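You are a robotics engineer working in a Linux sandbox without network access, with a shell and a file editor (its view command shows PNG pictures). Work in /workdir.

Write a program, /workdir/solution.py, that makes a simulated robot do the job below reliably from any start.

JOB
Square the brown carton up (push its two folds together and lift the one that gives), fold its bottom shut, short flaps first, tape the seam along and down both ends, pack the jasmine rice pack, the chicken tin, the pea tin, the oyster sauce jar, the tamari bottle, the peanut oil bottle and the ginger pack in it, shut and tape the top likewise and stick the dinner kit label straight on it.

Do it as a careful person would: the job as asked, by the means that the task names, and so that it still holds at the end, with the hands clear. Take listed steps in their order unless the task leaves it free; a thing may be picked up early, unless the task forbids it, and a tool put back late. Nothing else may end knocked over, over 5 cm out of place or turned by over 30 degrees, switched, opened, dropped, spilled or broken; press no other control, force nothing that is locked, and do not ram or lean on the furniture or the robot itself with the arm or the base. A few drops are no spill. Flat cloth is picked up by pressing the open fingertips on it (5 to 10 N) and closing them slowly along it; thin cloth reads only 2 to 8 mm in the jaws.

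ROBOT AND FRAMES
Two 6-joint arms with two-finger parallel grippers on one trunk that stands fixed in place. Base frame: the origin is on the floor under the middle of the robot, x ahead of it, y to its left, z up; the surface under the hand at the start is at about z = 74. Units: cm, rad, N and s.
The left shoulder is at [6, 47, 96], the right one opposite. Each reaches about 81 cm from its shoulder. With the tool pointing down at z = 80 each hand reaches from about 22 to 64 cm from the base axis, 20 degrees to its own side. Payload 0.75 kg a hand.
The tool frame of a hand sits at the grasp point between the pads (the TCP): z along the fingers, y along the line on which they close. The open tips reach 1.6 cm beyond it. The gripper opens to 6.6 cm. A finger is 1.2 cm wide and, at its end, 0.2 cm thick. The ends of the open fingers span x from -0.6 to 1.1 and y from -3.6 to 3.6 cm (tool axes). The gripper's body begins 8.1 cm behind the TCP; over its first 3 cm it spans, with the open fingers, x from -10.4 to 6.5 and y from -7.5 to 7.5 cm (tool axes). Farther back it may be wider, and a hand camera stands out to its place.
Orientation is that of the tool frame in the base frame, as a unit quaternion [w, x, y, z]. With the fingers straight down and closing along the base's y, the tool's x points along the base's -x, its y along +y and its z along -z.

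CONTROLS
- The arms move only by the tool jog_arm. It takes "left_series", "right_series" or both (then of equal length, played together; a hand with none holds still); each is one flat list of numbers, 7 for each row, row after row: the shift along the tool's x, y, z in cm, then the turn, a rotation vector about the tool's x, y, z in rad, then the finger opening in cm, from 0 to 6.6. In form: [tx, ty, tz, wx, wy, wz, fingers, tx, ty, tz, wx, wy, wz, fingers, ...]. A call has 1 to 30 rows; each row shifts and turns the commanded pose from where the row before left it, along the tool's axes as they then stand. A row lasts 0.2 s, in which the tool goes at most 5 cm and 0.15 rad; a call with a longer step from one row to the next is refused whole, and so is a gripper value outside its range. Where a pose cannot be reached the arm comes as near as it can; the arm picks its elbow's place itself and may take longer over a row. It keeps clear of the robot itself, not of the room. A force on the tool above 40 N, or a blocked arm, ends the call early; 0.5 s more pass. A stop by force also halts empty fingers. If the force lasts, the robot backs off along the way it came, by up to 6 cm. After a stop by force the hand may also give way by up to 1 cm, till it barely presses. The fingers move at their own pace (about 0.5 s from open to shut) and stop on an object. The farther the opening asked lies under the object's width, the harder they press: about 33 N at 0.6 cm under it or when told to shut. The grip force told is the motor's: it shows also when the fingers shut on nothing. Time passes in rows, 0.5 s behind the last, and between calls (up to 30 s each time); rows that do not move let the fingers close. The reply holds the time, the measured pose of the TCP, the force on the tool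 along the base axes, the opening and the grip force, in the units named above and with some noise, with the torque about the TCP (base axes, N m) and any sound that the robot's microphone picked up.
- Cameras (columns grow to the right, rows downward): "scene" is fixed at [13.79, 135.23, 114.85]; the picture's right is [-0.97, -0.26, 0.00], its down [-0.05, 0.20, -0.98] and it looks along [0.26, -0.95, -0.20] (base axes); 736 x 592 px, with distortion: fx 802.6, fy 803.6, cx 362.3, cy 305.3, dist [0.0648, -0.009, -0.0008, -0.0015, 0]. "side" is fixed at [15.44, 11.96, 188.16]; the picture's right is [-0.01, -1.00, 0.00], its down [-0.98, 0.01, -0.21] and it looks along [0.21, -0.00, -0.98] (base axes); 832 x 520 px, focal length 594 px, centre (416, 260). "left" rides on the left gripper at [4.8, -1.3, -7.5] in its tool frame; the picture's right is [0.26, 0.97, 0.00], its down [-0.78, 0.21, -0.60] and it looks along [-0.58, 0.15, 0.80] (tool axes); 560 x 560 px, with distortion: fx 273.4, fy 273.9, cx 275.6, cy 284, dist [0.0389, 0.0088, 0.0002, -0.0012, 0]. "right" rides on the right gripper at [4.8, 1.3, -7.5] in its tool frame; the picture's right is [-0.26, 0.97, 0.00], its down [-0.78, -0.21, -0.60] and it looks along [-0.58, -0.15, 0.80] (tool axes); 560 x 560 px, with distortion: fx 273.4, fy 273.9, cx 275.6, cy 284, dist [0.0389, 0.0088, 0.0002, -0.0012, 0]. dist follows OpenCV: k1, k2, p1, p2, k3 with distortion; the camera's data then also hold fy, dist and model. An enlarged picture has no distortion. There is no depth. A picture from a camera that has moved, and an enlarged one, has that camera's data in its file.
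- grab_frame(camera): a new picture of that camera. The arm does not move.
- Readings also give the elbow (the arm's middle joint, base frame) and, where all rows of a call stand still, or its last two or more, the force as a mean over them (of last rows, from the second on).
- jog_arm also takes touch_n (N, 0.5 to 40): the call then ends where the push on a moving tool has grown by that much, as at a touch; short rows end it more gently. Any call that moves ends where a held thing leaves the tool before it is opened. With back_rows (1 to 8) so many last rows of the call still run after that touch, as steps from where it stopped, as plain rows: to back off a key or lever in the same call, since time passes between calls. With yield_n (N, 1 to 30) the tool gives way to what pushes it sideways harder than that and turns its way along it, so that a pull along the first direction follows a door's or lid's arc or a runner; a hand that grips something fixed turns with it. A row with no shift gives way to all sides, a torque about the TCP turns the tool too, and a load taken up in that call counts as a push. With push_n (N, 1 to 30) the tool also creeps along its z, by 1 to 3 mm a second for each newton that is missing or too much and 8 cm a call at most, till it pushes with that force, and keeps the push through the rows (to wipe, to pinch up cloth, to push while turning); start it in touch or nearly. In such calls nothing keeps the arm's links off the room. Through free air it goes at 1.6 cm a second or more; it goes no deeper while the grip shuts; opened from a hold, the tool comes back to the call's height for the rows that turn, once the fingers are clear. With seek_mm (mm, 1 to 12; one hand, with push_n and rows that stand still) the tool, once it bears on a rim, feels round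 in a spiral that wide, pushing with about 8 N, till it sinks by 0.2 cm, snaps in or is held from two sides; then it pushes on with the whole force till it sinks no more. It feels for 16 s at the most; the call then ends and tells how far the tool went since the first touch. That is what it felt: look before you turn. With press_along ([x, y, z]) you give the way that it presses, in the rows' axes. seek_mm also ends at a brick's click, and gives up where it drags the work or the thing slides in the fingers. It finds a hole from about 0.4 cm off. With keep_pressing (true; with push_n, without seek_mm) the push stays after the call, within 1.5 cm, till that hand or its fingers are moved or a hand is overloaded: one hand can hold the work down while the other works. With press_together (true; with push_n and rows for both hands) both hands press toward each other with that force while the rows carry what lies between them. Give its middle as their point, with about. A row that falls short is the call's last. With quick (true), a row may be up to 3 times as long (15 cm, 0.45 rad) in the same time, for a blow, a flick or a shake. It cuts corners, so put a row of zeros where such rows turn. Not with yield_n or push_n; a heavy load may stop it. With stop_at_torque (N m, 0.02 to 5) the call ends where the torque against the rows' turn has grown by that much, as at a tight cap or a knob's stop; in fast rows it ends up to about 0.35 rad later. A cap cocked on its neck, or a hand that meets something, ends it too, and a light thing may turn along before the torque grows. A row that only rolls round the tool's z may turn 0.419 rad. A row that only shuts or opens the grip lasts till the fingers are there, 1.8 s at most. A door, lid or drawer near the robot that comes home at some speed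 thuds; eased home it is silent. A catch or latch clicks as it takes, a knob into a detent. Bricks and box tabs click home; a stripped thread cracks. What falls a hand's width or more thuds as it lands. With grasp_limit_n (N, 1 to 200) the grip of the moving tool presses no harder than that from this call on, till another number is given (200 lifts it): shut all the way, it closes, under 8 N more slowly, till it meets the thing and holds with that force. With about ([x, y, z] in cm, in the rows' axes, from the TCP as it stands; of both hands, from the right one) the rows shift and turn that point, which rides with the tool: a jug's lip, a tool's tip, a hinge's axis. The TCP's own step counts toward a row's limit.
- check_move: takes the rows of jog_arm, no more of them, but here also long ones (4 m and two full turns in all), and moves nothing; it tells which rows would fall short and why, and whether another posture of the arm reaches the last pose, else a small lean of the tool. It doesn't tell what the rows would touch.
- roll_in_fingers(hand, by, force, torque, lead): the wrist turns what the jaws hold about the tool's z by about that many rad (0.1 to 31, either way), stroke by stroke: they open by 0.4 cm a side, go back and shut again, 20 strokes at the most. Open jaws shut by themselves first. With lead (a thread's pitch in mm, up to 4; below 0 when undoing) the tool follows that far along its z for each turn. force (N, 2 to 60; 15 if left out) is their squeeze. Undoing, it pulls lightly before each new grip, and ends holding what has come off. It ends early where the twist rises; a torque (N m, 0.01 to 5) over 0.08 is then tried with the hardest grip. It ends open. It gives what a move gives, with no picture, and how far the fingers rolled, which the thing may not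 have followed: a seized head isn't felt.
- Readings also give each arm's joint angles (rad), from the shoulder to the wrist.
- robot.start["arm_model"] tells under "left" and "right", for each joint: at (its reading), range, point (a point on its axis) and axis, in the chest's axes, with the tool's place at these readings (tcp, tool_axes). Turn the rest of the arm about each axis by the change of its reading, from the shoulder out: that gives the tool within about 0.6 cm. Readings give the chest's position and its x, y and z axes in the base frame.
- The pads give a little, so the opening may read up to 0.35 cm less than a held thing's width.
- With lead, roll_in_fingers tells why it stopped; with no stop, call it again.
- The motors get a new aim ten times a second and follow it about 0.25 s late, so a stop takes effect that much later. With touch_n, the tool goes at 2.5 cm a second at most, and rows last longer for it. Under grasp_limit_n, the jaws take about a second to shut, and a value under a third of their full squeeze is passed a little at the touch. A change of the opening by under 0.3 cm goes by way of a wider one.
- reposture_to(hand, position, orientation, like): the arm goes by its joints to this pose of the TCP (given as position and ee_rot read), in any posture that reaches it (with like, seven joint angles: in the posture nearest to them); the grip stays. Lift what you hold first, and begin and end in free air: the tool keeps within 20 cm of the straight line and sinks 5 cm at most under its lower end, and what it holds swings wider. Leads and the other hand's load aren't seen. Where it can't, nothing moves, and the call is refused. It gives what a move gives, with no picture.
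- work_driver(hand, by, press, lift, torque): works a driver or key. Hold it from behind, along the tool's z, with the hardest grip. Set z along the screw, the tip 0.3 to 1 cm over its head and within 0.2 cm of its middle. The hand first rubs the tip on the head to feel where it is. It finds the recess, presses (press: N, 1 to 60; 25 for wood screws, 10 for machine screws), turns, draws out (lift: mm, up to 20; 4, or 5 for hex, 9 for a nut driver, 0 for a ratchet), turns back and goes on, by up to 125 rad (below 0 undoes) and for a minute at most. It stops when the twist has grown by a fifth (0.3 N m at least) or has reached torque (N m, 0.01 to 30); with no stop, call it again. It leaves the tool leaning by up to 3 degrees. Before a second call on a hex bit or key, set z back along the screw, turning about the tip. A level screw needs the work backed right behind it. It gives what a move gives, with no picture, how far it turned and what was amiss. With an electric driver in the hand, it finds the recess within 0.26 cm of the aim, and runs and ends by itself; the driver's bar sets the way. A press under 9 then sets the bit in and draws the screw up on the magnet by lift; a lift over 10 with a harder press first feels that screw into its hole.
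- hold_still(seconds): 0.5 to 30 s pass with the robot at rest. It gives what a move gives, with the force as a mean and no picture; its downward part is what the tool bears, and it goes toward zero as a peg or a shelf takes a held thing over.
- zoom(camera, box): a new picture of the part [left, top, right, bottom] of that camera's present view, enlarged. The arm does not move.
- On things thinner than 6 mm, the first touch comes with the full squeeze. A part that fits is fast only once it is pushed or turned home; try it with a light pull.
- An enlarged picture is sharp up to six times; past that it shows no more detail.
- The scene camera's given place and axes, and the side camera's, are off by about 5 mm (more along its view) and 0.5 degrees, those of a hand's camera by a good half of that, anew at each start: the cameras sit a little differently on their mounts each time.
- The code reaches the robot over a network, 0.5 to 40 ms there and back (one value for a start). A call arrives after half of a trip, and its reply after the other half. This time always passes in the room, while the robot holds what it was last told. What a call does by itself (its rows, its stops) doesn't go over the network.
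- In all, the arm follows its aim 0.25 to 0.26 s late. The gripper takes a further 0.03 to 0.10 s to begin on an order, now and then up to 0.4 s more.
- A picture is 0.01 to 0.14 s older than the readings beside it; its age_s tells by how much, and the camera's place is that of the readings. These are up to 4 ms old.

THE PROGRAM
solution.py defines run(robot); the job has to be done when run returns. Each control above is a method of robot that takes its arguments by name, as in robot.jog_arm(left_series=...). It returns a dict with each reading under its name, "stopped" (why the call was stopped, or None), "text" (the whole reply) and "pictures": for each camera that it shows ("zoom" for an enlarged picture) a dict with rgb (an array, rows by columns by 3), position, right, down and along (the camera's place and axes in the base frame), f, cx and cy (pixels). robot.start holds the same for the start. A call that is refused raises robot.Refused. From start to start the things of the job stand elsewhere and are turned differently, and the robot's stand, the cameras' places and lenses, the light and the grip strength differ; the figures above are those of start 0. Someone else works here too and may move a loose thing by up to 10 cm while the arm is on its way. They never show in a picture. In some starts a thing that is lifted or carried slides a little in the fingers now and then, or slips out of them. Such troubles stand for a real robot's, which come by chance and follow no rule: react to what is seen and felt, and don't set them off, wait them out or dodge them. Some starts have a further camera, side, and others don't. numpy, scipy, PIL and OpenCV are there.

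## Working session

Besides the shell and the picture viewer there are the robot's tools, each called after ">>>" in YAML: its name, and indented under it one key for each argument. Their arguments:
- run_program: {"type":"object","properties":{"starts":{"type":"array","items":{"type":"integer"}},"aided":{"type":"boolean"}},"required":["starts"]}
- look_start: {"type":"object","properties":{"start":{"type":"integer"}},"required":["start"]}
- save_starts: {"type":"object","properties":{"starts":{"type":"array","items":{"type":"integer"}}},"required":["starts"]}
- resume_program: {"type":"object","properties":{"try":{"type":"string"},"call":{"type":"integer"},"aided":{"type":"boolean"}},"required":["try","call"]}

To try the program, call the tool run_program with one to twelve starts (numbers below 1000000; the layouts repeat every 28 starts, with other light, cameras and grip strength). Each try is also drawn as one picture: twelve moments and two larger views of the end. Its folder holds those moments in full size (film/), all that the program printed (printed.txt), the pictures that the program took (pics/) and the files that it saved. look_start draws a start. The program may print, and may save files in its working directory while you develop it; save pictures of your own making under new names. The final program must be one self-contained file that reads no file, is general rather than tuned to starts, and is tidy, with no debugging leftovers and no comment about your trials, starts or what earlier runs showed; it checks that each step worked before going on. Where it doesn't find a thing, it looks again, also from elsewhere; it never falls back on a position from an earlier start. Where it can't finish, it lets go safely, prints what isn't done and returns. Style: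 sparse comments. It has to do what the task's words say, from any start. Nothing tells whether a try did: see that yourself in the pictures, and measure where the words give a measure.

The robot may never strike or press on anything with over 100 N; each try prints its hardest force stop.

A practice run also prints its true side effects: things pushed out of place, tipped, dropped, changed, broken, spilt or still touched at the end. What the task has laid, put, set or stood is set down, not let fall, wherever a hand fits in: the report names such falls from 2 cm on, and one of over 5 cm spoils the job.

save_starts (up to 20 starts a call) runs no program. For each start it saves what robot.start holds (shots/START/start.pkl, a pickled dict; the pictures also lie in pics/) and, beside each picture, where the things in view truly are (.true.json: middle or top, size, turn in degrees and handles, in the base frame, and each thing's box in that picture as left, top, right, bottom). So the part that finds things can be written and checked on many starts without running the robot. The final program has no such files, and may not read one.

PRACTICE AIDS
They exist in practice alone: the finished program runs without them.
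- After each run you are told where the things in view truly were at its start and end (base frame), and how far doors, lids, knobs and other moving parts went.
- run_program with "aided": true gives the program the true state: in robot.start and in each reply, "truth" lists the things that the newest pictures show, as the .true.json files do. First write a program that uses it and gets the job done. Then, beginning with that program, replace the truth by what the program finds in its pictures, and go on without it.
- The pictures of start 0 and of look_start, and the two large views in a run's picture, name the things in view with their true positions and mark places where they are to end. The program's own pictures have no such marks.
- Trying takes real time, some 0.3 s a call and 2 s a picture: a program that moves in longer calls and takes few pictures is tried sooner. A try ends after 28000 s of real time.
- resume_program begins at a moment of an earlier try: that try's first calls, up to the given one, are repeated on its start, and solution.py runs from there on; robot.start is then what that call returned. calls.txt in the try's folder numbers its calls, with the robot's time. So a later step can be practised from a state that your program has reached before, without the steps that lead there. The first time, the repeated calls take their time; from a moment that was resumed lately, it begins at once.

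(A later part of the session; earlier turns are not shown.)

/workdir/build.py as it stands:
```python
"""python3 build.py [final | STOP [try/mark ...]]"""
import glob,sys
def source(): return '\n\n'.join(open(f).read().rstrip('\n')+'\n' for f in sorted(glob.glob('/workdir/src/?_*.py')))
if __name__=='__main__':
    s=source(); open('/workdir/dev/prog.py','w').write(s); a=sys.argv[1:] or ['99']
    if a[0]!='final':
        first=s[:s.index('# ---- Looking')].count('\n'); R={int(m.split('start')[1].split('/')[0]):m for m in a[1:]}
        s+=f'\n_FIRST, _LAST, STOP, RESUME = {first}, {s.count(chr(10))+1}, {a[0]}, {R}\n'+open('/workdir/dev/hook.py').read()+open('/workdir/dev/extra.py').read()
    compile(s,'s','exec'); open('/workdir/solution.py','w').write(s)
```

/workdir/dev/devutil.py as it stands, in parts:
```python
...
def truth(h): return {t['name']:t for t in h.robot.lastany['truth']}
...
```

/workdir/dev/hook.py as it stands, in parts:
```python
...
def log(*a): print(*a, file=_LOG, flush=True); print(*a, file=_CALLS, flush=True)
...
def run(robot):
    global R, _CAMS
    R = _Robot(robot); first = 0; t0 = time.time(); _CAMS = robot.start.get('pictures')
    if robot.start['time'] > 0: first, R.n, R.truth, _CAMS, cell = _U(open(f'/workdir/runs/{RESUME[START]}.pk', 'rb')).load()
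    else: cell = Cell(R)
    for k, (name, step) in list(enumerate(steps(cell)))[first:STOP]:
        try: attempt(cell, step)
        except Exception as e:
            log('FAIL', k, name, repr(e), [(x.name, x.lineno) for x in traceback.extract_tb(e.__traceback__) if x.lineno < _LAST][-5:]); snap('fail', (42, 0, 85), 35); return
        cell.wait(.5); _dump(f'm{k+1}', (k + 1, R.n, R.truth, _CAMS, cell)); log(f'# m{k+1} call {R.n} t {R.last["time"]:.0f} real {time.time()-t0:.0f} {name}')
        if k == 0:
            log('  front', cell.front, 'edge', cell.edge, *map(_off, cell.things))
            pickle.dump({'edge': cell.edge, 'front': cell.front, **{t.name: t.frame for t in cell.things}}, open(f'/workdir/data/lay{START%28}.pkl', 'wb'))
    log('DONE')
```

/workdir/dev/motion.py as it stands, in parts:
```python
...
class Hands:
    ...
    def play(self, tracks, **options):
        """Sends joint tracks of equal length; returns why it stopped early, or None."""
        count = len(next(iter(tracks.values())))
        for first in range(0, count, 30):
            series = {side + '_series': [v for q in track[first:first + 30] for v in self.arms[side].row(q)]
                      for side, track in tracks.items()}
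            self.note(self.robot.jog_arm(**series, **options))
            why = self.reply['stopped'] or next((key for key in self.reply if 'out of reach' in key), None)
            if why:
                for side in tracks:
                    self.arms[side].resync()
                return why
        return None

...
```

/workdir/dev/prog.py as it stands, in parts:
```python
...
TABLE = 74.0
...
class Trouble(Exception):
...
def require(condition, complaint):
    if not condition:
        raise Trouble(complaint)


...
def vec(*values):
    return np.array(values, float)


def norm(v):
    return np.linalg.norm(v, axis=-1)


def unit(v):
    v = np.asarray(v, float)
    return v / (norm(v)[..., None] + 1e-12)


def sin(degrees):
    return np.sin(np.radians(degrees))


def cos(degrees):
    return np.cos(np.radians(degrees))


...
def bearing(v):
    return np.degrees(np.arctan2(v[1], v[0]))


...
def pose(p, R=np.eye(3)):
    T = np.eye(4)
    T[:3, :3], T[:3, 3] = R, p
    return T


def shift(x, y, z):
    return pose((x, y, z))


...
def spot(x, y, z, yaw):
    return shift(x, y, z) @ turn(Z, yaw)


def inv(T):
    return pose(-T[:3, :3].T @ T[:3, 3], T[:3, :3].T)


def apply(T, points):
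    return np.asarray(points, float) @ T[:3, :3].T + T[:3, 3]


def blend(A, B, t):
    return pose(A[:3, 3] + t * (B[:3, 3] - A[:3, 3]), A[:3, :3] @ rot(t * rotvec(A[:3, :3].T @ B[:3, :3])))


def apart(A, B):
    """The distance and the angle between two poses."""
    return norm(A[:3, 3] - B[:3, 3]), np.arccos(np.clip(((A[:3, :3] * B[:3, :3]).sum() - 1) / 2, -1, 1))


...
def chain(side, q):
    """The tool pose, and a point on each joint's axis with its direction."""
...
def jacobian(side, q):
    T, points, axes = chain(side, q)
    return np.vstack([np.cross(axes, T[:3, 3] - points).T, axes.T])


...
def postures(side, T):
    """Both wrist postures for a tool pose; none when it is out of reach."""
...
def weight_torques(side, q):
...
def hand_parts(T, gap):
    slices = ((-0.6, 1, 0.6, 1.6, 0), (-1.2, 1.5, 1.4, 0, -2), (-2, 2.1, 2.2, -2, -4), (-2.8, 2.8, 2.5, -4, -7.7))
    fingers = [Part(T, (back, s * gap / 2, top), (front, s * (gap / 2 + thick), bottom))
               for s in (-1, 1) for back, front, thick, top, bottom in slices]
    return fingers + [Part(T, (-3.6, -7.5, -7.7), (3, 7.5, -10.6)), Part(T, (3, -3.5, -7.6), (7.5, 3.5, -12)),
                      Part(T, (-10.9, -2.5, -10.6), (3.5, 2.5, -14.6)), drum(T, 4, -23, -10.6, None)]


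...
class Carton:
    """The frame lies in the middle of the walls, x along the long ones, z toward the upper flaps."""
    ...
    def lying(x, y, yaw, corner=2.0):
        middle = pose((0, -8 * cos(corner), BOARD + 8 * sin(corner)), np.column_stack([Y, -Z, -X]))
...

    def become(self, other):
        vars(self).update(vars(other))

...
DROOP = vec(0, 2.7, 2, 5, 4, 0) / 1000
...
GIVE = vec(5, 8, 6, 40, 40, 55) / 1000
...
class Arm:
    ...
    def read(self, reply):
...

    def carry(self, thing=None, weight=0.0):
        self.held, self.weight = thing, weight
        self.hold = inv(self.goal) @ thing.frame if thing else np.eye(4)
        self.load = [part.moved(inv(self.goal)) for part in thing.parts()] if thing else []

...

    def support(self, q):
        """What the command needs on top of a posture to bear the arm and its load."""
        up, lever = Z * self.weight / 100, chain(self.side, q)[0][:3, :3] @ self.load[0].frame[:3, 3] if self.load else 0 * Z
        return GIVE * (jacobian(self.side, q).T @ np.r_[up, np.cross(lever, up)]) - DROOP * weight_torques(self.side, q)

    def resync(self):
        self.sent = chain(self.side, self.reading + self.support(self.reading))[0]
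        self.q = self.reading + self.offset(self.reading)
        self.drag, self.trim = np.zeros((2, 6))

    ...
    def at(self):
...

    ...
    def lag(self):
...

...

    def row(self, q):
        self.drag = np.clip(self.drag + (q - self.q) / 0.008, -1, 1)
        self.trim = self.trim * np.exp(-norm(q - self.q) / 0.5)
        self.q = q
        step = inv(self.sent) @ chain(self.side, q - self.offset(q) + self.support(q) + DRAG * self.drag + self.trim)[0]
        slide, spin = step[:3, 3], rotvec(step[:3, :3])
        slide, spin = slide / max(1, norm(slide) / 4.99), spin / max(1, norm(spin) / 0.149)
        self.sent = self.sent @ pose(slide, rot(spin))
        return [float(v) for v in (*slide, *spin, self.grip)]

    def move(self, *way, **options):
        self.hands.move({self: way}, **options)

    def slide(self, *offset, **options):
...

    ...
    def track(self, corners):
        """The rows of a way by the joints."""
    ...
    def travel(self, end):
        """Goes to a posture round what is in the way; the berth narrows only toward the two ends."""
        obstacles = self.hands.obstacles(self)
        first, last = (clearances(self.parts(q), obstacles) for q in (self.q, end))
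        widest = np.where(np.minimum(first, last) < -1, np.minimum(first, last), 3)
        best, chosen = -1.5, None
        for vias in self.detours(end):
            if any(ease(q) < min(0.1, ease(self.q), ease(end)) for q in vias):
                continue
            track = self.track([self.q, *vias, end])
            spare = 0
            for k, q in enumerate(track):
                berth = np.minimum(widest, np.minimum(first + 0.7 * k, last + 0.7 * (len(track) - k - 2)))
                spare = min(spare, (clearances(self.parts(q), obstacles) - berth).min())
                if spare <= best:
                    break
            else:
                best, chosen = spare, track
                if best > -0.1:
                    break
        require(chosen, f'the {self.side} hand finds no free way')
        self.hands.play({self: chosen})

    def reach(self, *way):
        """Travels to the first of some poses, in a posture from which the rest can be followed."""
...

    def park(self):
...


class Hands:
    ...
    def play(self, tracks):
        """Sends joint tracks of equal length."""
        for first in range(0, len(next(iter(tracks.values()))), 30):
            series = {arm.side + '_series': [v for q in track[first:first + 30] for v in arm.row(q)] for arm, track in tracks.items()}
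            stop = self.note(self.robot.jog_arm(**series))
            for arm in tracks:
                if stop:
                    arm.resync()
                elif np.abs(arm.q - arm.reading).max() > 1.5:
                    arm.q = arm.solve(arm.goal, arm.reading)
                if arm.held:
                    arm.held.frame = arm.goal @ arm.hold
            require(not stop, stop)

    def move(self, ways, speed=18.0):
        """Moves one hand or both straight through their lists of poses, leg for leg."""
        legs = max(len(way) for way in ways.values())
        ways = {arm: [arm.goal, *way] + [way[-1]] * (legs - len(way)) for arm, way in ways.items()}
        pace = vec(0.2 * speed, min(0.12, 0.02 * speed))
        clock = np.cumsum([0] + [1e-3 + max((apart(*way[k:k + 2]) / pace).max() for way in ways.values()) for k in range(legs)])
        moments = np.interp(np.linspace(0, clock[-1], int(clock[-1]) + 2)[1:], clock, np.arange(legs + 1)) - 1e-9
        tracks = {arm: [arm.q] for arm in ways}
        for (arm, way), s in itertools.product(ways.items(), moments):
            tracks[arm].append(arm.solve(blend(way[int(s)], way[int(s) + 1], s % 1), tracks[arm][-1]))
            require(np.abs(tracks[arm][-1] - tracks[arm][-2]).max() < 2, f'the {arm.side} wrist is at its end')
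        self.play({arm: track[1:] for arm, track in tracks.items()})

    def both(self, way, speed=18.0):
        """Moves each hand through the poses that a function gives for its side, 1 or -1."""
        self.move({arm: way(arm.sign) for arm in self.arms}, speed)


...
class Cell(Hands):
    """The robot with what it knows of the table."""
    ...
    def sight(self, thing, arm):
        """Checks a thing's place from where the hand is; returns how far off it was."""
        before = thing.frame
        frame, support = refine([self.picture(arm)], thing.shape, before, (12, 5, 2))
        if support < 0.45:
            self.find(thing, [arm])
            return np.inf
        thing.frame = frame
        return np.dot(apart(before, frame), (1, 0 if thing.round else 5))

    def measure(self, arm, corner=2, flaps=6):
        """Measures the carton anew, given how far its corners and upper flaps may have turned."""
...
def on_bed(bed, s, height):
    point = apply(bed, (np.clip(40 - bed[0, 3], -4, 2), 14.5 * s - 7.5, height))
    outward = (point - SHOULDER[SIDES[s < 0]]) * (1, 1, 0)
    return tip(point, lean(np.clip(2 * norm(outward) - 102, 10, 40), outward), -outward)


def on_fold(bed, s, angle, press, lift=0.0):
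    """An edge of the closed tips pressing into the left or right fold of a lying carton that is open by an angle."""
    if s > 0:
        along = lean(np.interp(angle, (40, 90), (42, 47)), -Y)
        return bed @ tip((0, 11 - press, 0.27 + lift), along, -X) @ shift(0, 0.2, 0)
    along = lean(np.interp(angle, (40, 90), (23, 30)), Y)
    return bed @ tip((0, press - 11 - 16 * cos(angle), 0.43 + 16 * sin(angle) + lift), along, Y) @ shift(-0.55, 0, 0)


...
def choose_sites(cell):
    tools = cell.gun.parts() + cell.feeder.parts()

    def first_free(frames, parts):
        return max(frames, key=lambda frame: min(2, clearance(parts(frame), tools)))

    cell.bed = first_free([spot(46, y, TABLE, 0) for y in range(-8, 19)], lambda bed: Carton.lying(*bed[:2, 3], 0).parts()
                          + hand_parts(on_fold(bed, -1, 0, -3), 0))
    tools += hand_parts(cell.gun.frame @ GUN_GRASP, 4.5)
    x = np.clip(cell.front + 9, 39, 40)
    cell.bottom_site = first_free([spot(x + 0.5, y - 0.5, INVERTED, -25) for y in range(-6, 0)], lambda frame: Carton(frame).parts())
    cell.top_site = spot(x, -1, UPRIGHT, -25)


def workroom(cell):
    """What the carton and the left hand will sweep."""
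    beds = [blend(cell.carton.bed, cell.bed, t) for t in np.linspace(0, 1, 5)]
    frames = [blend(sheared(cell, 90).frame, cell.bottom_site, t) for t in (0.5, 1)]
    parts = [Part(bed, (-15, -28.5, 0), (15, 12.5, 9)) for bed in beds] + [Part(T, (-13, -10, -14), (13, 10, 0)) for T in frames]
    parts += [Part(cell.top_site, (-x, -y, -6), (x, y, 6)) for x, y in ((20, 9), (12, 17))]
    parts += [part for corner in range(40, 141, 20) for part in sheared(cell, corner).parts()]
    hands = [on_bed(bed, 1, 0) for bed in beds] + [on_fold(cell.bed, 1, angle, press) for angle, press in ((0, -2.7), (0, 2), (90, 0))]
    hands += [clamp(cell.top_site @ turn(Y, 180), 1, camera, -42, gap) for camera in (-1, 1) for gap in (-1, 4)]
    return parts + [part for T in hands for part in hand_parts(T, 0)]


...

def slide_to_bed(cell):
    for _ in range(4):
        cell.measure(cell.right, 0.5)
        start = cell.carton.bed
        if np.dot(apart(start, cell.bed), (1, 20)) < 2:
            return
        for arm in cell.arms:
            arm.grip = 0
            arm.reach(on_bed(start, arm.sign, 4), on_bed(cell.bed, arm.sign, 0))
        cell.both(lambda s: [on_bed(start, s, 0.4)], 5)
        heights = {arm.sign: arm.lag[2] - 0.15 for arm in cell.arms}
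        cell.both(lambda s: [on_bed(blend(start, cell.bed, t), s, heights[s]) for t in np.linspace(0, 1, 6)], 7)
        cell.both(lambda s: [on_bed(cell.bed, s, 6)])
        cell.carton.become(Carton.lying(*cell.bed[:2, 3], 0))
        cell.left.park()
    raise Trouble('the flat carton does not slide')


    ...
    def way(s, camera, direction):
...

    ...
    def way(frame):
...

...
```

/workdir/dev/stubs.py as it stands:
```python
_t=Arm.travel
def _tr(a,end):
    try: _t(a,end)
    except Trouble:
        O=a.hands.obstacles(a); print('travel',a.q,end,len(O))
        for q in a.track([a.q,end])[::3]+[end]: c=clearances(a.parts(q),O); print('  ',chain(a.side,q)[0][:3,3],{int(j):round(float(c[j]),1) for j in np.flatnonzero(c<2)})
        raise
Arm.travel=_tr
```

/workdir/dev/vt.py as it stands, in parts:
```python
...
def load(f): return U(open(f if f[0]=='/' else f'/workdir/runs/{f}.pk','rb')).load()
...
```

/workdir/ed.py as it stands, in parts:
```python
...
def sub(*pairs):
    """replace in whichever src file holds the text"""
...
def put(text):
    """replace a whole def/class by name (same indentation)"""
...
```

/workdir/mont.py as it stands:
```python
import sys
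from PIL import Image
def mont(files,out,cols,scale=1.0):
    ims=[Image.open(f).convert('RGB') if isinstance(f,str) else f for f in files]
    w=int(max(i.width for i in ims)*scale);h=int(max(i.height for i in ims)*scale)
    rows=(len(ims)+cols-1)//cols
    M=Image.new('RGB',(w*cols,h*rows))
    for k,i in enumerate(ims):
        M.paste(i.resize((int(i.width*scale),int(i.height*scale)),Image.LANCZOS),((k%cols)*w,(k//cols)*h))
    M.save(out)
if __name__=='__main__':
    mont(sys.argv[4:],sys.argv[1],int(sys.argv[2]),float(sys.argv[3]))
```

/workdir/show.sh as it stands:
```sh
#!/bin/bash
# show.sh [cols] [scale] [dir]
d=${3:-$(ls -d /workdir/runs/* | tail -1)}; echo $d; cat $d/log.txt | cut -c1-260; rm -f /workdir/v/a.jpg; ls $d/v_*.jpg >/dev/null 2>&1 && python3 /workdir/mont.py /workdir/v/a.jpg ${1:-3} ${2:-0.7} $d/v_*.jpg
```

>>> resume_program:
  try: "060_start26"
  call: 154
  aided: true

```text
start 26: the program ran to its end; ended at 234 s after 13 calls; force stops 1, the hardest at 40 N; side effects: kit carton is still touched; picture: runs/062_start26/film.png
truly, at the start (base frame, cm): brown carton middle [44.7, 8.0, 74.2], turned -90.0 degrees; jasmine rice pack middle [31.3, 38.6, 78.4], turned 162.0 degrees; brown carton inside top [39.7, 8.0, 82.3], turned -90.0 degrees; chicken tin middle [53.1, 30.5, 77.0], turned 168.0 degrees; pea tin middle [63.1, 13.4, 77.7], turned 106.0 degrees; oyster sauce jar middle [35.6, 47.8, 77.3], turned -118.0 degrees; tamari bottle middle [61.1, 44.0, 78.5], turned 158.0 degrees; peanut oil bottle middle [52.9, 22.9, 78.0], turned 94.0 degrees; ginger pack middle [38.9, 40.2, 77.0], turned 29.0 degrees; dinner kit label middle [66.7, -31.0, 81.5], turned -90.0 degrees; brown carton back bottom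 flap middle [35.1, -8.0, 75.1], turned to 0.0 degrees (shut 90.0, open 0.0); brown carton front bottom flap middle [35.1, 8.0, 74.2], turned to 0.0 degrees (shut 90.0, open 0.0); brown carton left bottom flap middle [35.5, 11.0, 74.8], turned to 0.0 degrees (shut 90.0, open 0.0); brown carton back wall middle [44.7, -8.0, 75.1], turned to 178.0 degrees (shut 90.0, open 0.0); brown carton left wall middle [44.7, 11.0, 74.8], turned to 2.0 degrees (shut 90.0, open 0.0); brown carton back top flap middle [54.3, -8.0, 75.1], turned to 0.0 degrees (shut 90.0, open 0.0)
truly, at the end (base frame, cm): brown carton middle [46.5, 11.3, 74.6], turned -90.0 degrees; jasmine rice pack middle [31.3, 38.6, 78.4], turned 162.0 degrees; brown carton inside top [41.6, 11.4, 82.8], turned -90.0 degrees; chicken tin middle [44.8, 50.4, 77.0], turned -143.0 degrees; pea tin middle [55.0, 50.7, 77.7], turned 166.0 degrees; oyster sauce jar middle [35.6, 47.8, 77.3], turned -118.0 degrees; tamari bottle middle [61.1, 44.0, 78.5], turned 158.0 degrees; peanut oil bottle middle [60.7, 34.4, 78.0], turned 112.0 degrees; ginger pack middle [38.9, 40.2, 77.0], turned 29.0 degrees; dinner kit label middle [66.7, -31.0, 81.5], turned -90.0 degrees; brown carton left wall middle [46.5, 14.4, 75.7], turned to 5.5 degrees (shut 90.0, open 0.0); brown carton right wall middle [46.4, -7.7, 75.5], turned to 5.5 degrees (shut 90.0, open 0.0); brown carton left top flap middle [55.8, 14.3, 75.7], turned to 0.0 degrees (shut 90.0, open 0.0); brown carton back wall middle [46.4, -4.6, 76.7], turned to 174.5 degrees (shut 90.0, open 0.0); brown carton right bottom flap middle [37.1, -7.6, 75.6], turned to 0.0 degrees (shut 90.0, open 0.0); brown carton left bottom flap middle [37.3, 14.5, 75.7], turned to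 0.0 degrees (shut 90.0, open 0.0)
truly, parts that move: brown carton back bottom flap turns from 90 (shut) to 0 (open) degrees: 0 at the start, 0 to 0 on the way, 0 at the end; brown carton front bottom flap turns from 90 (shut) to 0 (open) degrees: 0 at the start, 0 to 0.1 on the way, 0.1 at the end; brown carton left bottom flap turns from 90 (shut) to 0 (open) degrees: 0 at the start, 0 to 0 on the way, 0 at the end; brown carton back wall turns from 90 (shut) to 0 (open) degrees: 178 at the start, 174.5 to 178 on the way, 174.5 at the end; brown carton left wall turns from 90 (shut) to 0 (open) degrees: 2 at the start, 2 to 5.5 on the way, 5.5 at the end; brown carton back top flap turns from 90 (shut) to 0 (open) degrees: 0 at the start, 0 to 0 on the way, 0 at the end; brown carton right bottom flap turns from 90 (shut) to 0 (open) degrees: 0 at the start, 0 to 0 on the way, 0 at the end; brown carton left top flap turns from 90 (shut) to 0 (open) degrees: 0 at the start, 0 to 0 on the way, 0 at the end
```

```bash
cd /workdir; d=$(ls -d runs/* | tail -1); cut -c1-200 $d/moves.txt
```

```text
155 221.1  | l (47.3,25.5,80.5) e(0.5,0.1,0.1) F[-8, 1, 3] g0.0  S=2 C(46.3,11.0,74.2) y-92 t0
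156 224.8  | r (45.5,-19.2,81.0) e(-0.0,-0.1,-0.1) F[2, 2, 3] g0.0  S=2 C(46.3,11.0,74.2) y-92 t0
157 226.9  | l (47.0,25.1,75.1) e(0.3,0.2,0.2) F[-6, 5, 10] g0.0 | r (45.3,-19.0,75.4) e(-0.3,-0.4,0.2) F[-11, -9, 8] g0.0  S=2 C(46.3,11.0,74.2) y-92 t0
158 228.0  | l (47.0,25.0,75.0) e(0.3,0.9,0.2) F[-11, 15, 18] g0.0 | r (45.5,-18.1,75.8) e(-0.1,-0.2,0.1) F[-7, -5, 2] g0.0  S=2 C(46.3,11.0,74.2) y-92 t0
159 229.2  | l (47.4,24.0,75.1) e(0.7,1.4,0.2) F[-5, 10, 5] g0.0 | r (45.6,-16.6,75.7) e(-0.0,-0.3,-0.0) F[-9, -6, 3] g0.0  S=2 C(46.3,11.5,74.2) y-92 t0
161 230.3  | l (47.4,23.6,75.1) e(0.7,1.0,0.1) F[-2, 10, 6] g0.0 | r (45.5,-16.7,76.7) e(-0.1,-0.5,-0.8) F[-2, -6, -6] g0.0  S=2 C(46.2,11.4,74.6) y-92 t1
162 231.0  | l (47.4,23.6,75.1) e(0.7,1.3,0.1) F[-6, 15, 10] g0.0 | r (45.5,-16.7,76.8) e(-0.1,-0.9,-1.0) F[-3, -6, -7] g0.0  S=2 C(46.2,11.4,74.7) y-92 t1
163 231.8  | l (47.4,23.6,75.1) e(0.7,1.6,0.1) F[-11, 20, 14] g0.0 | r (45.8,-16.6,77.1) e(0.1,-1.1,-0.8) F[-4, -12, -4] g0.0  S=2 C(46.3,11.4,74.7) y-91 t1
164 232.5  | l (47.4,23.6,75.1) e(0.7,1.9,0.1) F[-11, 23, 17] g0.0 | r (45.9,-16.7,77.1) e(0.2,-1.5,-0.8) F[-5, -15, -3] g0.0  S=2 C(46.3,11.4,74.8) y-91 t2
165 233.2  | l (47.4,23.6,75.1) e(0.8,2.2,0.1) F[-15, 26, 18] g0.0 | r (46.0,-16.6,77.2) e(0.4,-1.8,-0.8) F[-7, -18, -1] g0.0  S=3 C(46.4,11.4,74.7) y-91 t2
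   !! 166 stopped in row 1 (left hand): the force on the tool passed its limit at 40 N (the readings are from after the stop); the commanded pose is now the measured one
166 234.4  | l (47.4,23.6,75.1) e(0.0,0.0,0.0) F[-1, 1, 4] g0.0 | r (46.4,-16.6,77.5) e(0.0,0.0,0.0) F[5, 1, 0] g0.0  S=6 C(46.5,11.3,74.6) y-90 t1
FAIL 3 open the carton Trouble('stopped in row 1 (left hand): the force on the tool passed its limit at 40 N (the readings are from after the stop); the commanded pose is now the measured one') [('att
```

```bash
cd /workdir; ./show.sh 2 0.8 >/dev/null
```

```text
(no output)
```

View /workdir/v/a.jpg

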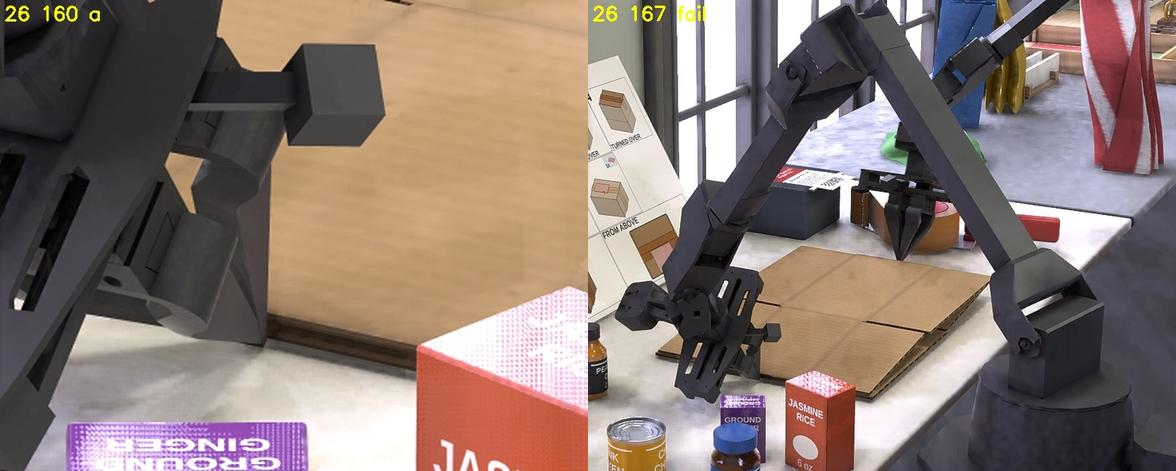

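```bash
cd /workdir/dev; python3 - <<'E'
from vt import *
bed=spot(46,11,74,0)
for side,s in(('left',1),('right',-1)):
    q=postures(side,on_fold(bed,s,8,0))[0]; J=jacobian(side,q)[:3]; C=J@np.diag(GIVE)@J.T/100
    print(q,np.linalg.inv(C)[:,1],C[:,1]*20,np.linalg.inv(C)[2,2],1/C[2,2])
E
tail -3 ../runs/062_start26/calls.txt | cut -c1-600
```

```text
[-0.25  0.72  1.81 -1.15  0.79  0.66] [-3.58 10.8   5.33] [ 0.91  3.   -1.72] 7.508382840516356 4.224539468827155
[0.5  0.66 1.63 0.54 0.72 1.68] [ 1.55  7.95 -3.62] [-0.04  3.34  1.79] 6.687766652358869 4.038643673484608
165 233.2 s jog_arm
166 234.4 s jog_arm
167 234.5 s zoom
```

```bash
cd /workdir; python3 - <<'E'
from ed import *
put('''
    def support(self, q):
        """What the command needs on top of a posture to bear the arm and its load, and to push with the tips."""
        R, up = chain(self.side, q)[0][:3, :3], Z * self.weight
        torque = np.cross(1.6 * R[:, 2], self.force) + (np.cross(R @ self.load[0].frame[:3, 3], up) if self.load else 0)
        return GIVE * (jacobian(self.side, q).T @ np.r_[up + self.force, torque]) / 100 - DROOP * weight_torques(self.side, q)
''')
sub("""    def resync(self):
""","""    def resync(self):
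        self.force, self.push = np.zeros((2, 3))
""","""    def row(self, q):
""","""    def row(self, q, remaining):
        self.force = self.force + (self.push - self.force) / remaining
""","""        for first in range(0, len(next(iter(tracks.values()))), 30):
            series = {arm.side + '_series': [v for q in track[first:first + 30] for v in arm.row(q)] for arm, track in tracks.items()}
""","""        count = len(next(iter(tracks.values())))
        for first in range(0, count, 30):
            rows = range(first, min(first + 30, count))
            series = {arm.side + '_series': [v for k in rows for v in arm.row(track[k], count - k)] for arm, track in tracks.items()}
""","""        moments = np.interp(np.linspace(0, clock[-1], int(clock[-1]) + 2)[1:], clock, np.arange(legs + 1)) - 1e-9
""","""        rows = int(max(clock[-1], *[norm(arm.push - arm.force) / 4 for arm in ways])) + 1
        moments = np.interp(np.linspace(0, clock[-1], rows + 1)[1:], clock, np.arange(legs + 1)) - 1e-9
""","""    def both(self, way, speed=18.0):
        \"\"\"Moves each hand through the poses that a function gives for its side, 1 or -1.\"\"\"
""","""    def both(self, way, speed=18.0, push=lambda s: 0 * Z):
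        \"\"\"Moves each hand through the poses that a function gives for its side, 1 or -1, while a push builds up.\"\"\"
        for arm in self.arms:
            arm.push = push(arm.sign)
""")
E
cat > dev/extra.py <<'E'
def S_(): return min(abs(t['now']) if 'back' not in n else 180-t['now'] for n,t in R.now.items() if 'wall' in n)
def open_up(cell):
  def tb(): t = R.truth['brown carton']; return spot(*t['centre'][:2], TABLE, t['yaw'] + 90)
  E = inv(tb()) @ cell.carton.bed
  for hl, hr in ((0, .35), (0, .1), (0, .6), (.15, .35), (.3, .35), (0, .2), (0, .5), (.15, .2)):
    bed = tb() @ E
    for arm in cell.arms:
        arm.grip = 0
        arm.reach(on_fold(bed, arm.sign, 2, -2, 3), on_fold(bed, arm.sign, 2, 0), on_fold(bed, arm.sign, 90, 0))
    cell.both(lambda s: [on_fold(bed, s, 0, -1.2, -0.1)], 4, lambda s: -2 * Z)
    beds = {arm.sign: shift(0, 0, arm.lag[2] - 0.1) @ bed for arm in cell.arms}
    z0 = [a.at[2, 3] for a in cell.arms]
    h = {1: hl, -1: hr}
    cell.both(lambda s: [on_fold(beds[s], s, 0, 0, h[s])], 3)
    cell.both(lambda s: [on_fold(beds[s], s, 0, 0, h[s])], 3, lambda s: -8 * s * Y)
    z1 = [round(apply(a.at, p)[2] - beds[a.sign][2, 3], 2) for a, p in zip(cell.arms, ((.25, -.2, 1.6), (.8, 0, 1.6)))]
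    for F in range(8, 30, 3):
        a = 6 + F / 4
        cell.both(lambda s: [on_fold(beds[s], s, a, 0, h[s] * (s > 0))], 3, lambda s: F * s * vec(0, -1, sin(.42 * a)))
        if S_() > 3: break
    log('TRIAL', hl, hr, z1, 'F', F, 'S', S_(), R.last['left_contact_force'], R.last['right_contact_force'])
    cell.both(lambda s: [on_fold(beds[s], s, 4, 0, .3)], 3)
    cell.both(lambda s: [on_fold(beds[s], s, 4, -1.5, .3), on_fold(beds[s], s, 4, -1.5, 5)], 6)
    cell.right.move(on_fold(bed, -1, 0, 18, 6)); cell.right.push = -5 * Z; cell.right.move(on_fold(bed, -1, 0, 18, .8), speed=5); cell.right.push = 0 * Z; cell.right.move(on_fold(bed, -1, 0, 18, 6), on_fold(bed, -1, 0, -2, 6))
E
python3 build.py 4 060_start26/m3 060_start4/m3 060_start3/m3
```

```text
(no output)
```

```bash
cd /workdir; python3 - <<'E'
s=open('dev/hook.py').read()
s=s.replace("    else: cell = Cell(R)\n","    else: cell = Cell(R)\n    for o, fresh in zip([cell, *cell.arms], (lambda c: [c, *c.arms])(Cell(R))): vars(o).update({k: v for k, v in vars(fresh).items() if k not in vars(o)})\n")
open('dev/hook.py','w').write(s)
E
python3 build.py 4 060_start26/m3 060_start4/m3 060_start3/m3
```

```text
(no output)
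```

>>> resume_program:
  try: "060_start26"
  call: 154
  aided: true

```text
start 26: the program ran to its end; ended at 259 s after 29 calls; force stops 1, the hardest at 40 N; side effects: none; picture: runs/063_start26/film.png
truly, at the start (base frame, cm): brown carton middle [44.7, 8.0, 74.2], turned -90.0 degrees; jasmine rice pack middle [31.3, 38.6, 78.4], turned 162.0 degrees; brown carton inside top [39.7, 8.0, 82.3], turned -90.0 degrees; chicken tin middle [53.1, 30.5, 77.0], turned 168.0 degrees; pea tin middle [63.1, 13.4, 77.7], turned 106.0 degrees; oyster sauce jar middle [35.6, 47.8, 77.3], turned -118.0 degrees; tamari bottle middle [61.1, 44.0, 78.5], turned 158.0 degrees; peanut oil bottle middle [52.9, 22.9, 78.0], turned 94.0 degrees; ginger pack middle [38.9, 40.2, 77.0], turned 29.0 degrees; dinner kit label middle [66.7, -31.0, 81.5], turned -90.0 degrees; brown carton back bottom flap middle [35.1, -8.0, 75.1], turned to 0.0 degrees (shut 90.0, open 0.0); brown carton front bottom flap middle [35.1, 8.0, 74.2], turned to 0.0 degrees (shut 90.0, open 0.0); brown carton left bottom flap middle [35.5, 11.0, 74.8], turned to 0.0 degrees (shut 90.0, open 0.0); brown carton back wall middle [44.7, -8.0, 75.1], turned to 178.0 degrees (shut 90.0, open 0.0); brown carton left wall middle [44.7, 11.0, 74.8], turned to 2.0 degrees (shut 90.0, open 0.0); brown carton back top flap middle [54.3, -8.0, 75.1], turned to 0.0 degrees (shut 90.0, open 0.0)
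truly, at the end (base frame, cm): brown carton middle [46.0, 10.4, 74.2], turned -91.0 degrees; jasmine rice pack middle [31.3, 38.6, 78.4], turned 162.0 degrees; brown carton inside top [41.1, 10.5, 82.3], turned -91.0 degrees; chicken tin middle [44.8, 50.4, 77.0], turned -143.0 degrees; pea tin middle [55.0, 50.7, 77.7], turned 166.0 degrees; oyster sauce jar middle [35.6, 47.8, 77.3], turned -118.0 degrees; tamari bottle middle [61.1, 44.0, 78.5], turned 158.0 degrees; peanut oil bottle middle [60.7, 34.4, 78.0], turned 112.0 degrees; ginger pack middle [38.9, 40.2, 77.0], turned 29.0 degrees; dinner kit label middle [66.7, -31.0, 81.5], turned -90.0 degrees; brown carton right wall middle [45.6, -8.6, 74.5], turned to 2.0 degrees (shut 90.0, open 0.0); brown carton left wall middle [46.1, 13.5, 74.8], turned to 2.0 degrees (shut 90.0, open 0.0); brown carton back wall middle [45.7, -5.5, 75.1], turned to 178.0 degrees (shut 90.0, open 0.0); brown carton right top flap middle [54.9, -8.7, 74.5], turned to -0.0 degrees (shut 90.0, open 0.0); brown carton right bottom flap middle [36.4, -8.4, 74.5], turned to 0.0 degrees (shut 90.0, open 0.0); brown carton left bottom flap middle [36.8, 13.6, 74.8], turned to 0.0 degrees (shut 90.0, open 0.0)
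truly, parts that move: brown carton back bottom flap turns from 90 (shut) to 0 (open) degrees: 0 at the start, 0 to 0 on the way, 0 at the end; brown carton front bottom flap turns from 90 (shut) to 0 (open) degrees: 0 at the start, 0 to 0.1 on the way, 0.1 at the end; brown carton left bottom flap turns from 90 (shut) to 0 (open) degrees: 0 at the start, 0 to 0 on the way, 0 at the end; brown carton back wall turns from 90 (shut) to 0 (open) degrees: 178 at the start, 171.7 to 178 on the way, 178 at the end; brown carton left wall turns from 90 (shut) to 0 (open) degrees: 2 at the start, 2 to 8.3 on the way, 2 at the end; brown carton back top flap turns from 90 (shut) to 0 (open) degrees: 0 at the start, 0 to 0 on the way, 0 at the end; brown carton right bottom flap turns from 90 (shut) to 0 (open) degrees: 0 at the start, 0 to 0 on the way, 0 at the end; brown carton left top flap turns from 90 (shut) to 0 (open) degrees: 0 at the start, 0 to 0 on the way, 0 at the end
```

```bash
cd /workdir; d=$(ls -d runs/* | tail -1); head -14 $d/moves.txt | cut -c1-200; cut -c1-200 $d/log.txt
```

```text
155 220.9  | l (47.3,25.6,78.6) e(0.5,0.2,0.3) F[-8, 2, 3] g0.0  S=2 C(46.3,11.0,74.2) y-92 t0
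156 224.5  | r (45.5,-19.2,79.0) e(-0.1,-0.1,-0.1) F[2, 2, 2] g0.0  S=2 C(46.3,11.0,74.2) y-92 t0
157 226.0  | l (46.7,24.9,75.1) e(-0.0,0.2,-0.1) F[-15, 10, 19] g0.0 | r (45.3,-18.7,75.3) e(-0.3,-0.4,-0.2) F[-13, -10, 10] g0.0  S=2 C(46.3,11.0,74.2) y-92 t0
158 227.2  | l (47.0,24.4,75.1) e(0.3,0.9,0.0) F[-8, 13, 13] g0.0 | r (45.7,-17.3,75.7) e(0.0,-0.2,0.1) F[-8, -4, 3] g0.0  S=2 C(46.3,11.0,74.2) y-92 t0
159 228.3  | l (46.7,23.4,75.1) e(-0.0,0.0,0.1) F[-8, 13, 5] g0.0 | r (46.0,-17.1,75.8) e(0.4,0.0,0.2) F[-10, -16, 3] g0.0  S=2 C(46.3,11.0,74.2) y-91 t0
160 229.6  | l (46.8,23.4,75.3) e(0.1,-0.1,0.2) F[-7, 13, 3] g0.0 | r (46.0,-17.1,77.2) e(0.4,-0.1,-0.3) F[2, -11, -6] g0.0  S=2 C(46.3,11.0,74.5) y-91 t2
161 230.3  | l (46.7,23.3,75.2) e(0.0,-0.1,0.1) F[-4, 14, 2] g0.0 | r (46.1,-17.1,77.4) e(0.5,-0.1,-0.3) F[1, -12, -6] g0.0  S=5 C(46.3,11.0,74.3) y-91 t1
TRIAL 0 0.35 [np.float64(0.35), np.float64(0.96)] F 11 S 4.699999999999989 [-4.5, 14.5, 2.0] [0.7, -12.1, -6.3]
162 231.4  | l (46.8,23.4,75.2) e(0.1,-0.1,-0.2) F[6, 0, 0] g0.0 | r (46.2,-17.1,77.1) e(0.6,0.0,0.4) F[3, -1, 2] g0.0  S=6 C(46.4,11.0,74.2) y-91 t0
163 233.2  | l (46.4,25.2,79.5) e(-0.3,0.2,-0.6) F[8, -3, -6] g0.0 | r (45.0,-18.9,80.7) e(-0.6,-0.3,-0.7) F[-2, -1, -6] g0.0  S=2 C(46.4,11.1,74.2) y-91 t0
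164 234.9  | r (45.7,0.7,81.9) e(-0.3,-0.2,0.3) F[-12, -11, 1] g0.0  S=2 C(46.4,11.1,74.2) y-91 t0
165 236.6  | r (45.6,0.6,76.5) e(-0.4,-0.3,0.1) F[-6, -8, 18] g0.0  S=2 C(46.6,11.3,74.2) y-91 t0
166 238.8  | r (45.5,-19.3,81.2) e(-0.0,-0.1,-0.4) F[10, 4, -4] g0.0  S=2 C(46.2,10.7,74.2) y-92 t0
167 239.5  | l (46.4,25.6,77.8) e(-0.2,0.5,-0.5) F[4, 0, 2] g0.0  S=2 C(46.2,10.7,74.2) y-92 t0
TRIAL 0 0.35 [np.float64(0.35), np.float64(0.96)] F 11 S 4.699999999999989 [-4.5, 14.5, 2.0] [0.7, -12.1, -6.3]
TRIAL 0 0.1 [np.float64(0.36), np.float64(0.72)] F 11 S 8.3 [-6.7, 17.3, 2.7] [0.4, -15.0, -5.3]
   !! 182 stopped in row 3 (left hand): the force on the tool passed its limit at 40 N (the readings are from after the stop); the commanded pose is now the measured one
FAIL 3 open the carton Trouble('stopped in row 3 (left hand): the force on the tool passed its limit at 40 N (the readings are from after the stop); the commanded pose is now the measured one') [('att
```

```bash
cd /workdir; d=$(ls -d runs/* | tail -1); tail -n +15 $d/moves.txt | cut -c1-170
```

```text
168 240.2  | r (45.4,-19.6,79.4) e(-0.0,-0.2,0.3) F[1, 1, 3] g0.0  S=2 C(46.2,10.7,74.2) y-92 t0
169 241.8  | l (46.4,24.8,75.0) e(-0.2,0.5,-0.2) F[-16, 11, 20] g0.0 | r (45.2,-19.0,75.3) e(-0.3,-0.3,-0.2) F[-13, -10, 11] g0.0  S=2 C(46.2,10.7,74.2) y-92 t0
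170 242.9  | l (47.1,24.0,75.1) e(0.4,0.9,0.1) F[-10, 14, 16] g0.0 | r (45.5,-17.7,75.3) e(0.0,-0.3,-0.0) F[-9, -6, 4] g0.0  S=2 C(46.2,10.7,74.2) y-92 t0
171 244.0  | l (46.9,23.2,75.1) e(0.3,0.1,0.1) F[-7, 14, 4] g0.0 | r (45.8,-17.3,75.6) e(0.2,0.2,0.2) F[-11, -16, 4] g0.0  S=2 C(46.1,10.8,74.2) y-91 t0
172 245.3  | l (46.9,23.1,75.1) e(0.3,-0.0,0.1) F[-4, 12, 2] g0.0 | r (45.8,-17.2,77.3) e(0.3,0.1,-0.2) F[1, -9, -5] g0.0  S=2 C(46.2,10.8,74.6) y-91 t2
173 246.1  | l (46.8,23.0,75.3) e(0.2,-0.1,0.3) F[-7, 17, 3] g0.0 | r (45.9,-17.2,77.5) e(0.4,0.1,-0.2) F[0, -15, -5] g0.0  S=8 C(46.2,10.7,74.2) y-91 t0
TRIAL 0 0.1 [np.float64(0.36), np.float64(0.72)] F 11 S 8.3 [-6.7, 17.3, 2.7] [0.4, -15.0, -5.3]
174 247.2  | l (46.9,23.0,75.4) e(0.3,-0.1,0.0) F[4, 2, 4] g0.0 | r (46.0,-17.3,77.0) e(0.5,0.1,0.3) F[3, 0, 2] g0.0  S=5 C(46.2,10.7,74.2) y-91 t0
175 248.9  | l (46.5,24.9,79.4) e(-0.1,0.2,-0.6) F[8, -2, -6] g0.0 | r (45.0,-19.3,80.7) e(-0.4,-0.4,-0.7) F[-1, 0, -6] g0.0  S=2 C(46.2,10.7,74.2) y-91 t0
176 250.7  | r (45.9,0.1,81.8) e(0.0,-0.5,0.2) F[-12, -12, 1] g0.0  S=2 C(46.2,10.7,74.2) y-91 t0
177 252.4  | r (45.7,0.2,76.6) e(-0.2,-0.4,0.2) F[-10, -12, 17] g0.0  S=2 C(46.4,10.9,74.2) y-91 t0
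178 254.5  | r (45.5,-19.8,80.9) e(0.1,-0.4,-0.7) F[9, 5, -4] g0.0  S=2 C(46.0,10.4,74.2) y-91 t0
179 255.2  | l (46.2,25.0,77.9) e(0.0,0.1,-0.4) F[3, -1, 2] g0.0  S=2 C(46.0,10.4,74.2) y-91 t0
180 256.0  | r (45.7,-19.9,79.1) e(-0.1,-0.2,-0.0) F[-2, -2, 3] g0.0  S=2 C(46.0,10.4,74.2) y-91 t0
181 257.5  | l (46.0,24.4,75.1) e(-0.2,0.4,-0.1) F[-19, 12, 23] g0.0 | r (45.6,-19.1,75.3) e(-0.2,-0.2,-0.2) F[-10, -7, 9] g0.0  S=2 C(46.0,10.4,74.2) y-91 t0
   !! 182 stopped in row 3 (left hand): the force on the tool passed its limit at 40 N (the readings are from after the stop); the commanded pose is now the measured one
182 258.5  | l (46.3,24.2,75.1) e(0.0,0.0,0.0) F[6, -2, 1] g0.0 | r (45.8,-18.5,75.5) e(0.0,0.0,0.0) F[3, 2, -1] g0.0  S=2 C(46.0,10.4,74.2) y-91 t0
FAIL 3 open the carton Trouble('stopped in row 3 (left hand): the force on the tool passed its limit at 40 N (the readings are from after the stop); the commanded pose is
```

```bash
cd /workdir
: > dev/extra.py
python3 - <<'E'
from ed import *
sub("""    def move(self, *way, **options):
        self.hands.move({self: way}, **options)
""","""    def move(self, *way, speed=18.0, push=0 * Z):
        self.hands.move({self: way}, speed, lambda s: push)
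""","""    def move(self, ways, speed=18.0):
        \"\"\"Moves one hand or both straight through their lists of poses, leg for leg.\"\"\"
""","""    def move(self, ways, speed=18.0, push=None):
        \"\"\"Moves one hand or both straight through their lists of poses, leg for leg, while a push builds up or fades.\"\"\"
        for arm in ways:
            arm.push = push(arm.sign) if push else 0 * Z
""","""        require(chosen, f'the {self.side} hand finds no free way')
""","""        require(chosen, f'the {self.side} hand finds no free way')
        self.push = 0 * Z
""","if support < 0.45:","if support < 0.27:",
"""        self.held, self.weight = thing, weight
""","""        self.held, self.weight = thing, weight
        self.width, self.source = (self.gap, self.goal) if thing else (0, None)
""","""                if arm.held:
                    arm.held.frame = arm.goal @ arm.hold
            require(not stop, stop)
""","""                if arm.held and arm.gap < arm.width / 3:
                    arm.held.frame, stop = arm.source @ arm.hold, 'something slipped out of the fingers'
                    arm.carry()
                elif arm.held:
                    arm.held.frame = arm.goal @ arm.hold
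            require(not stop, stop)
""")
put('''
    def both(self, way, speed=18.0, push=None):
        """Moves each hand through the poses that a function gives for its side, 1 or -1."""
        self.move({arm: way(arm.sign) for arm in self.arms}, speed, push)
''')
put('''
def slide_to_bed(cell):
    for _ in range(4):
        cell.measure(cell.right, 0.5)
        start = cell.carton.bed
        if np.dot(apart(start, cell.bed), (1, 20)) < 2:
            return
        for arm in cell.arms:
            arm.grip = 0
            arm.reach(on_bed(start, arm.sign, 3), on_bed(cell.bed, arm.sign, 0))
        cell.both(lambda s: [on_bed(start, s, 0)], 4, lambda s: -3 * Z)
        cell.both(lambda s: [on_bed(blend(start, cell.bed, t), s, 0) for t in np.linspace(0, 1, 6)], 7, lambda s: -4 * Z)
        cell.both(lambda s: [on_bed(cell.bed, s, 5)], 10)
        cell.carton.become(Carton.lying(*cell.bed[:2, 3], 0))
        cell.left.park()
    raise Trouble('the flat carton does not slide')
''')
sub("14.5 * s - 7.5, height))","14.5 * s - 7.5, 1 - 0.2 * s + height))")
put('''
def open_up(cell):
    """Pushes the two folds together and lifts the one that gives."""
    def squeeze(force, *angles):
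        diagonal = unit((0, 22 + 16 * cos(angles[-1]), -16 * sin(angles[-1])))
        cell.both(lambda s: [on_fold(beds[s], s, a) for a in angles], 4, lambda s: force * (diagonal if s < 0 else -Y))

    bed = cell.carton.bed @ shift(0, 1.2, 0)
    for arm in cell.arms:
        arm.grip = 0
        arm.reach(on_fold(cell.carton.bed, arm.sign, 0, -1.2, 4), on_fold(bed, arm.sign, 0), on_fold(bed, arm.sign, 90))
    cell.both(lambda s: [on_fold(cell.carton.bed, s, 0, -1.2)], 4, lambda s: -1.5 * Z)
    beds = {arm.sign: pose(arm.lag * (1, arm.sign > 0, 1)) @ bed for arm in cell.arms}
    cell.right.move(on_fold(beds[-1], -1, 1.2, -2.2), on_fold(beds[-1], -1, 1.2), speed=3)
    for force, *angles in ((8, 1.2), (20, 8), (20, 16), (8, 25, 35), (6, 50)):
        squeeze(force, *angles)
    if (cell.left.lag - cell.right.lag) @ bed[:3, 1] < 2.3:
        squeeze(4, 65, 80, 90)
        cell.right.move(*[on_fold(bed, -1, 90, press, lift) for press, lift in ((-3, 0), (-11, 2), (-19, 6))])
        cell.carton.become(Carton.lying(*bed[:2, 3], bearing(bed[:3, 0]), 32))
    else:
        squeeze(8, 35, 20, 2)
        cell.right.move(on_fold(bed, -1, 2, -2), on_fold(bed, -1, 2, -2, 8), speed=6)
    cell.left.move(on_fold(beds[1], 1, 0, -2.2, 0.2), speed=4)
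    cell.left.slide(0, 0, 12)
    cell.left.park()
    cell.measure(cell.right, 8)
    require(cell.carton.corner > 20, 'the carton did not open')
''')
sub("def on_fold(bed, s, angle, press, lift=0.0):","def on_fold(bed, s, angle, press=0.0, lift=0.0):","((0, -2.7), (0, 2), (90, 0))","((0, -3.4), (0, 0), (90, -1.2))",
"hand_parts(on_fold(bed, -1, 0, -3), 0)","hand_parts(on_fold(bed, -1, 0, -2), 0)")
E
cd dev; time python3 dry2.py -n4 16 7 5 2 26 14 0 3; cd ..;  python3 mont.py v/b.jpg 3 0.9 runs/060_start3/v_0{239_gun,264_carton,279_carton}.jpg
```

```text
16: 5 FAIL make room: there is no room for the carton [('make_room', 1237)] | 35s 27 calls 4 pics cpu 9
7: 5 FAIL make room: there is no room for the carton [('make_room', 1237)] | 43s 38 calls 6 pics cpu 5
5: 4 54 20 28 | 107s 76 calls 11 pics cpu 4
2: 4 FAIL make room: there is no room for the carton [('make_room', 1237)] | 47s 38 calls 6 pics cpu 3
26: 4 FAIL make room: there is no room for the carton [('make_room', 1237)] | 19s 14 calls 2 pics cpu 4
14: 4 FAIL make room: there is no room for the carton [('make_room', 1237)] | 60s 40 calls 6 pics cpu 5
0: 4 FAIL make room: there is no room for the carton [('make_room', 1237)] | 49s 38 calls 6 pics cpu 4
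3: 4 FAIL make room: there is no room for the carton [('make_room', 1237)] | 30s 26 calls 4 pics cpu 6
real	0m41.804s
user	0m41.151s
sys	0m0.172s
```

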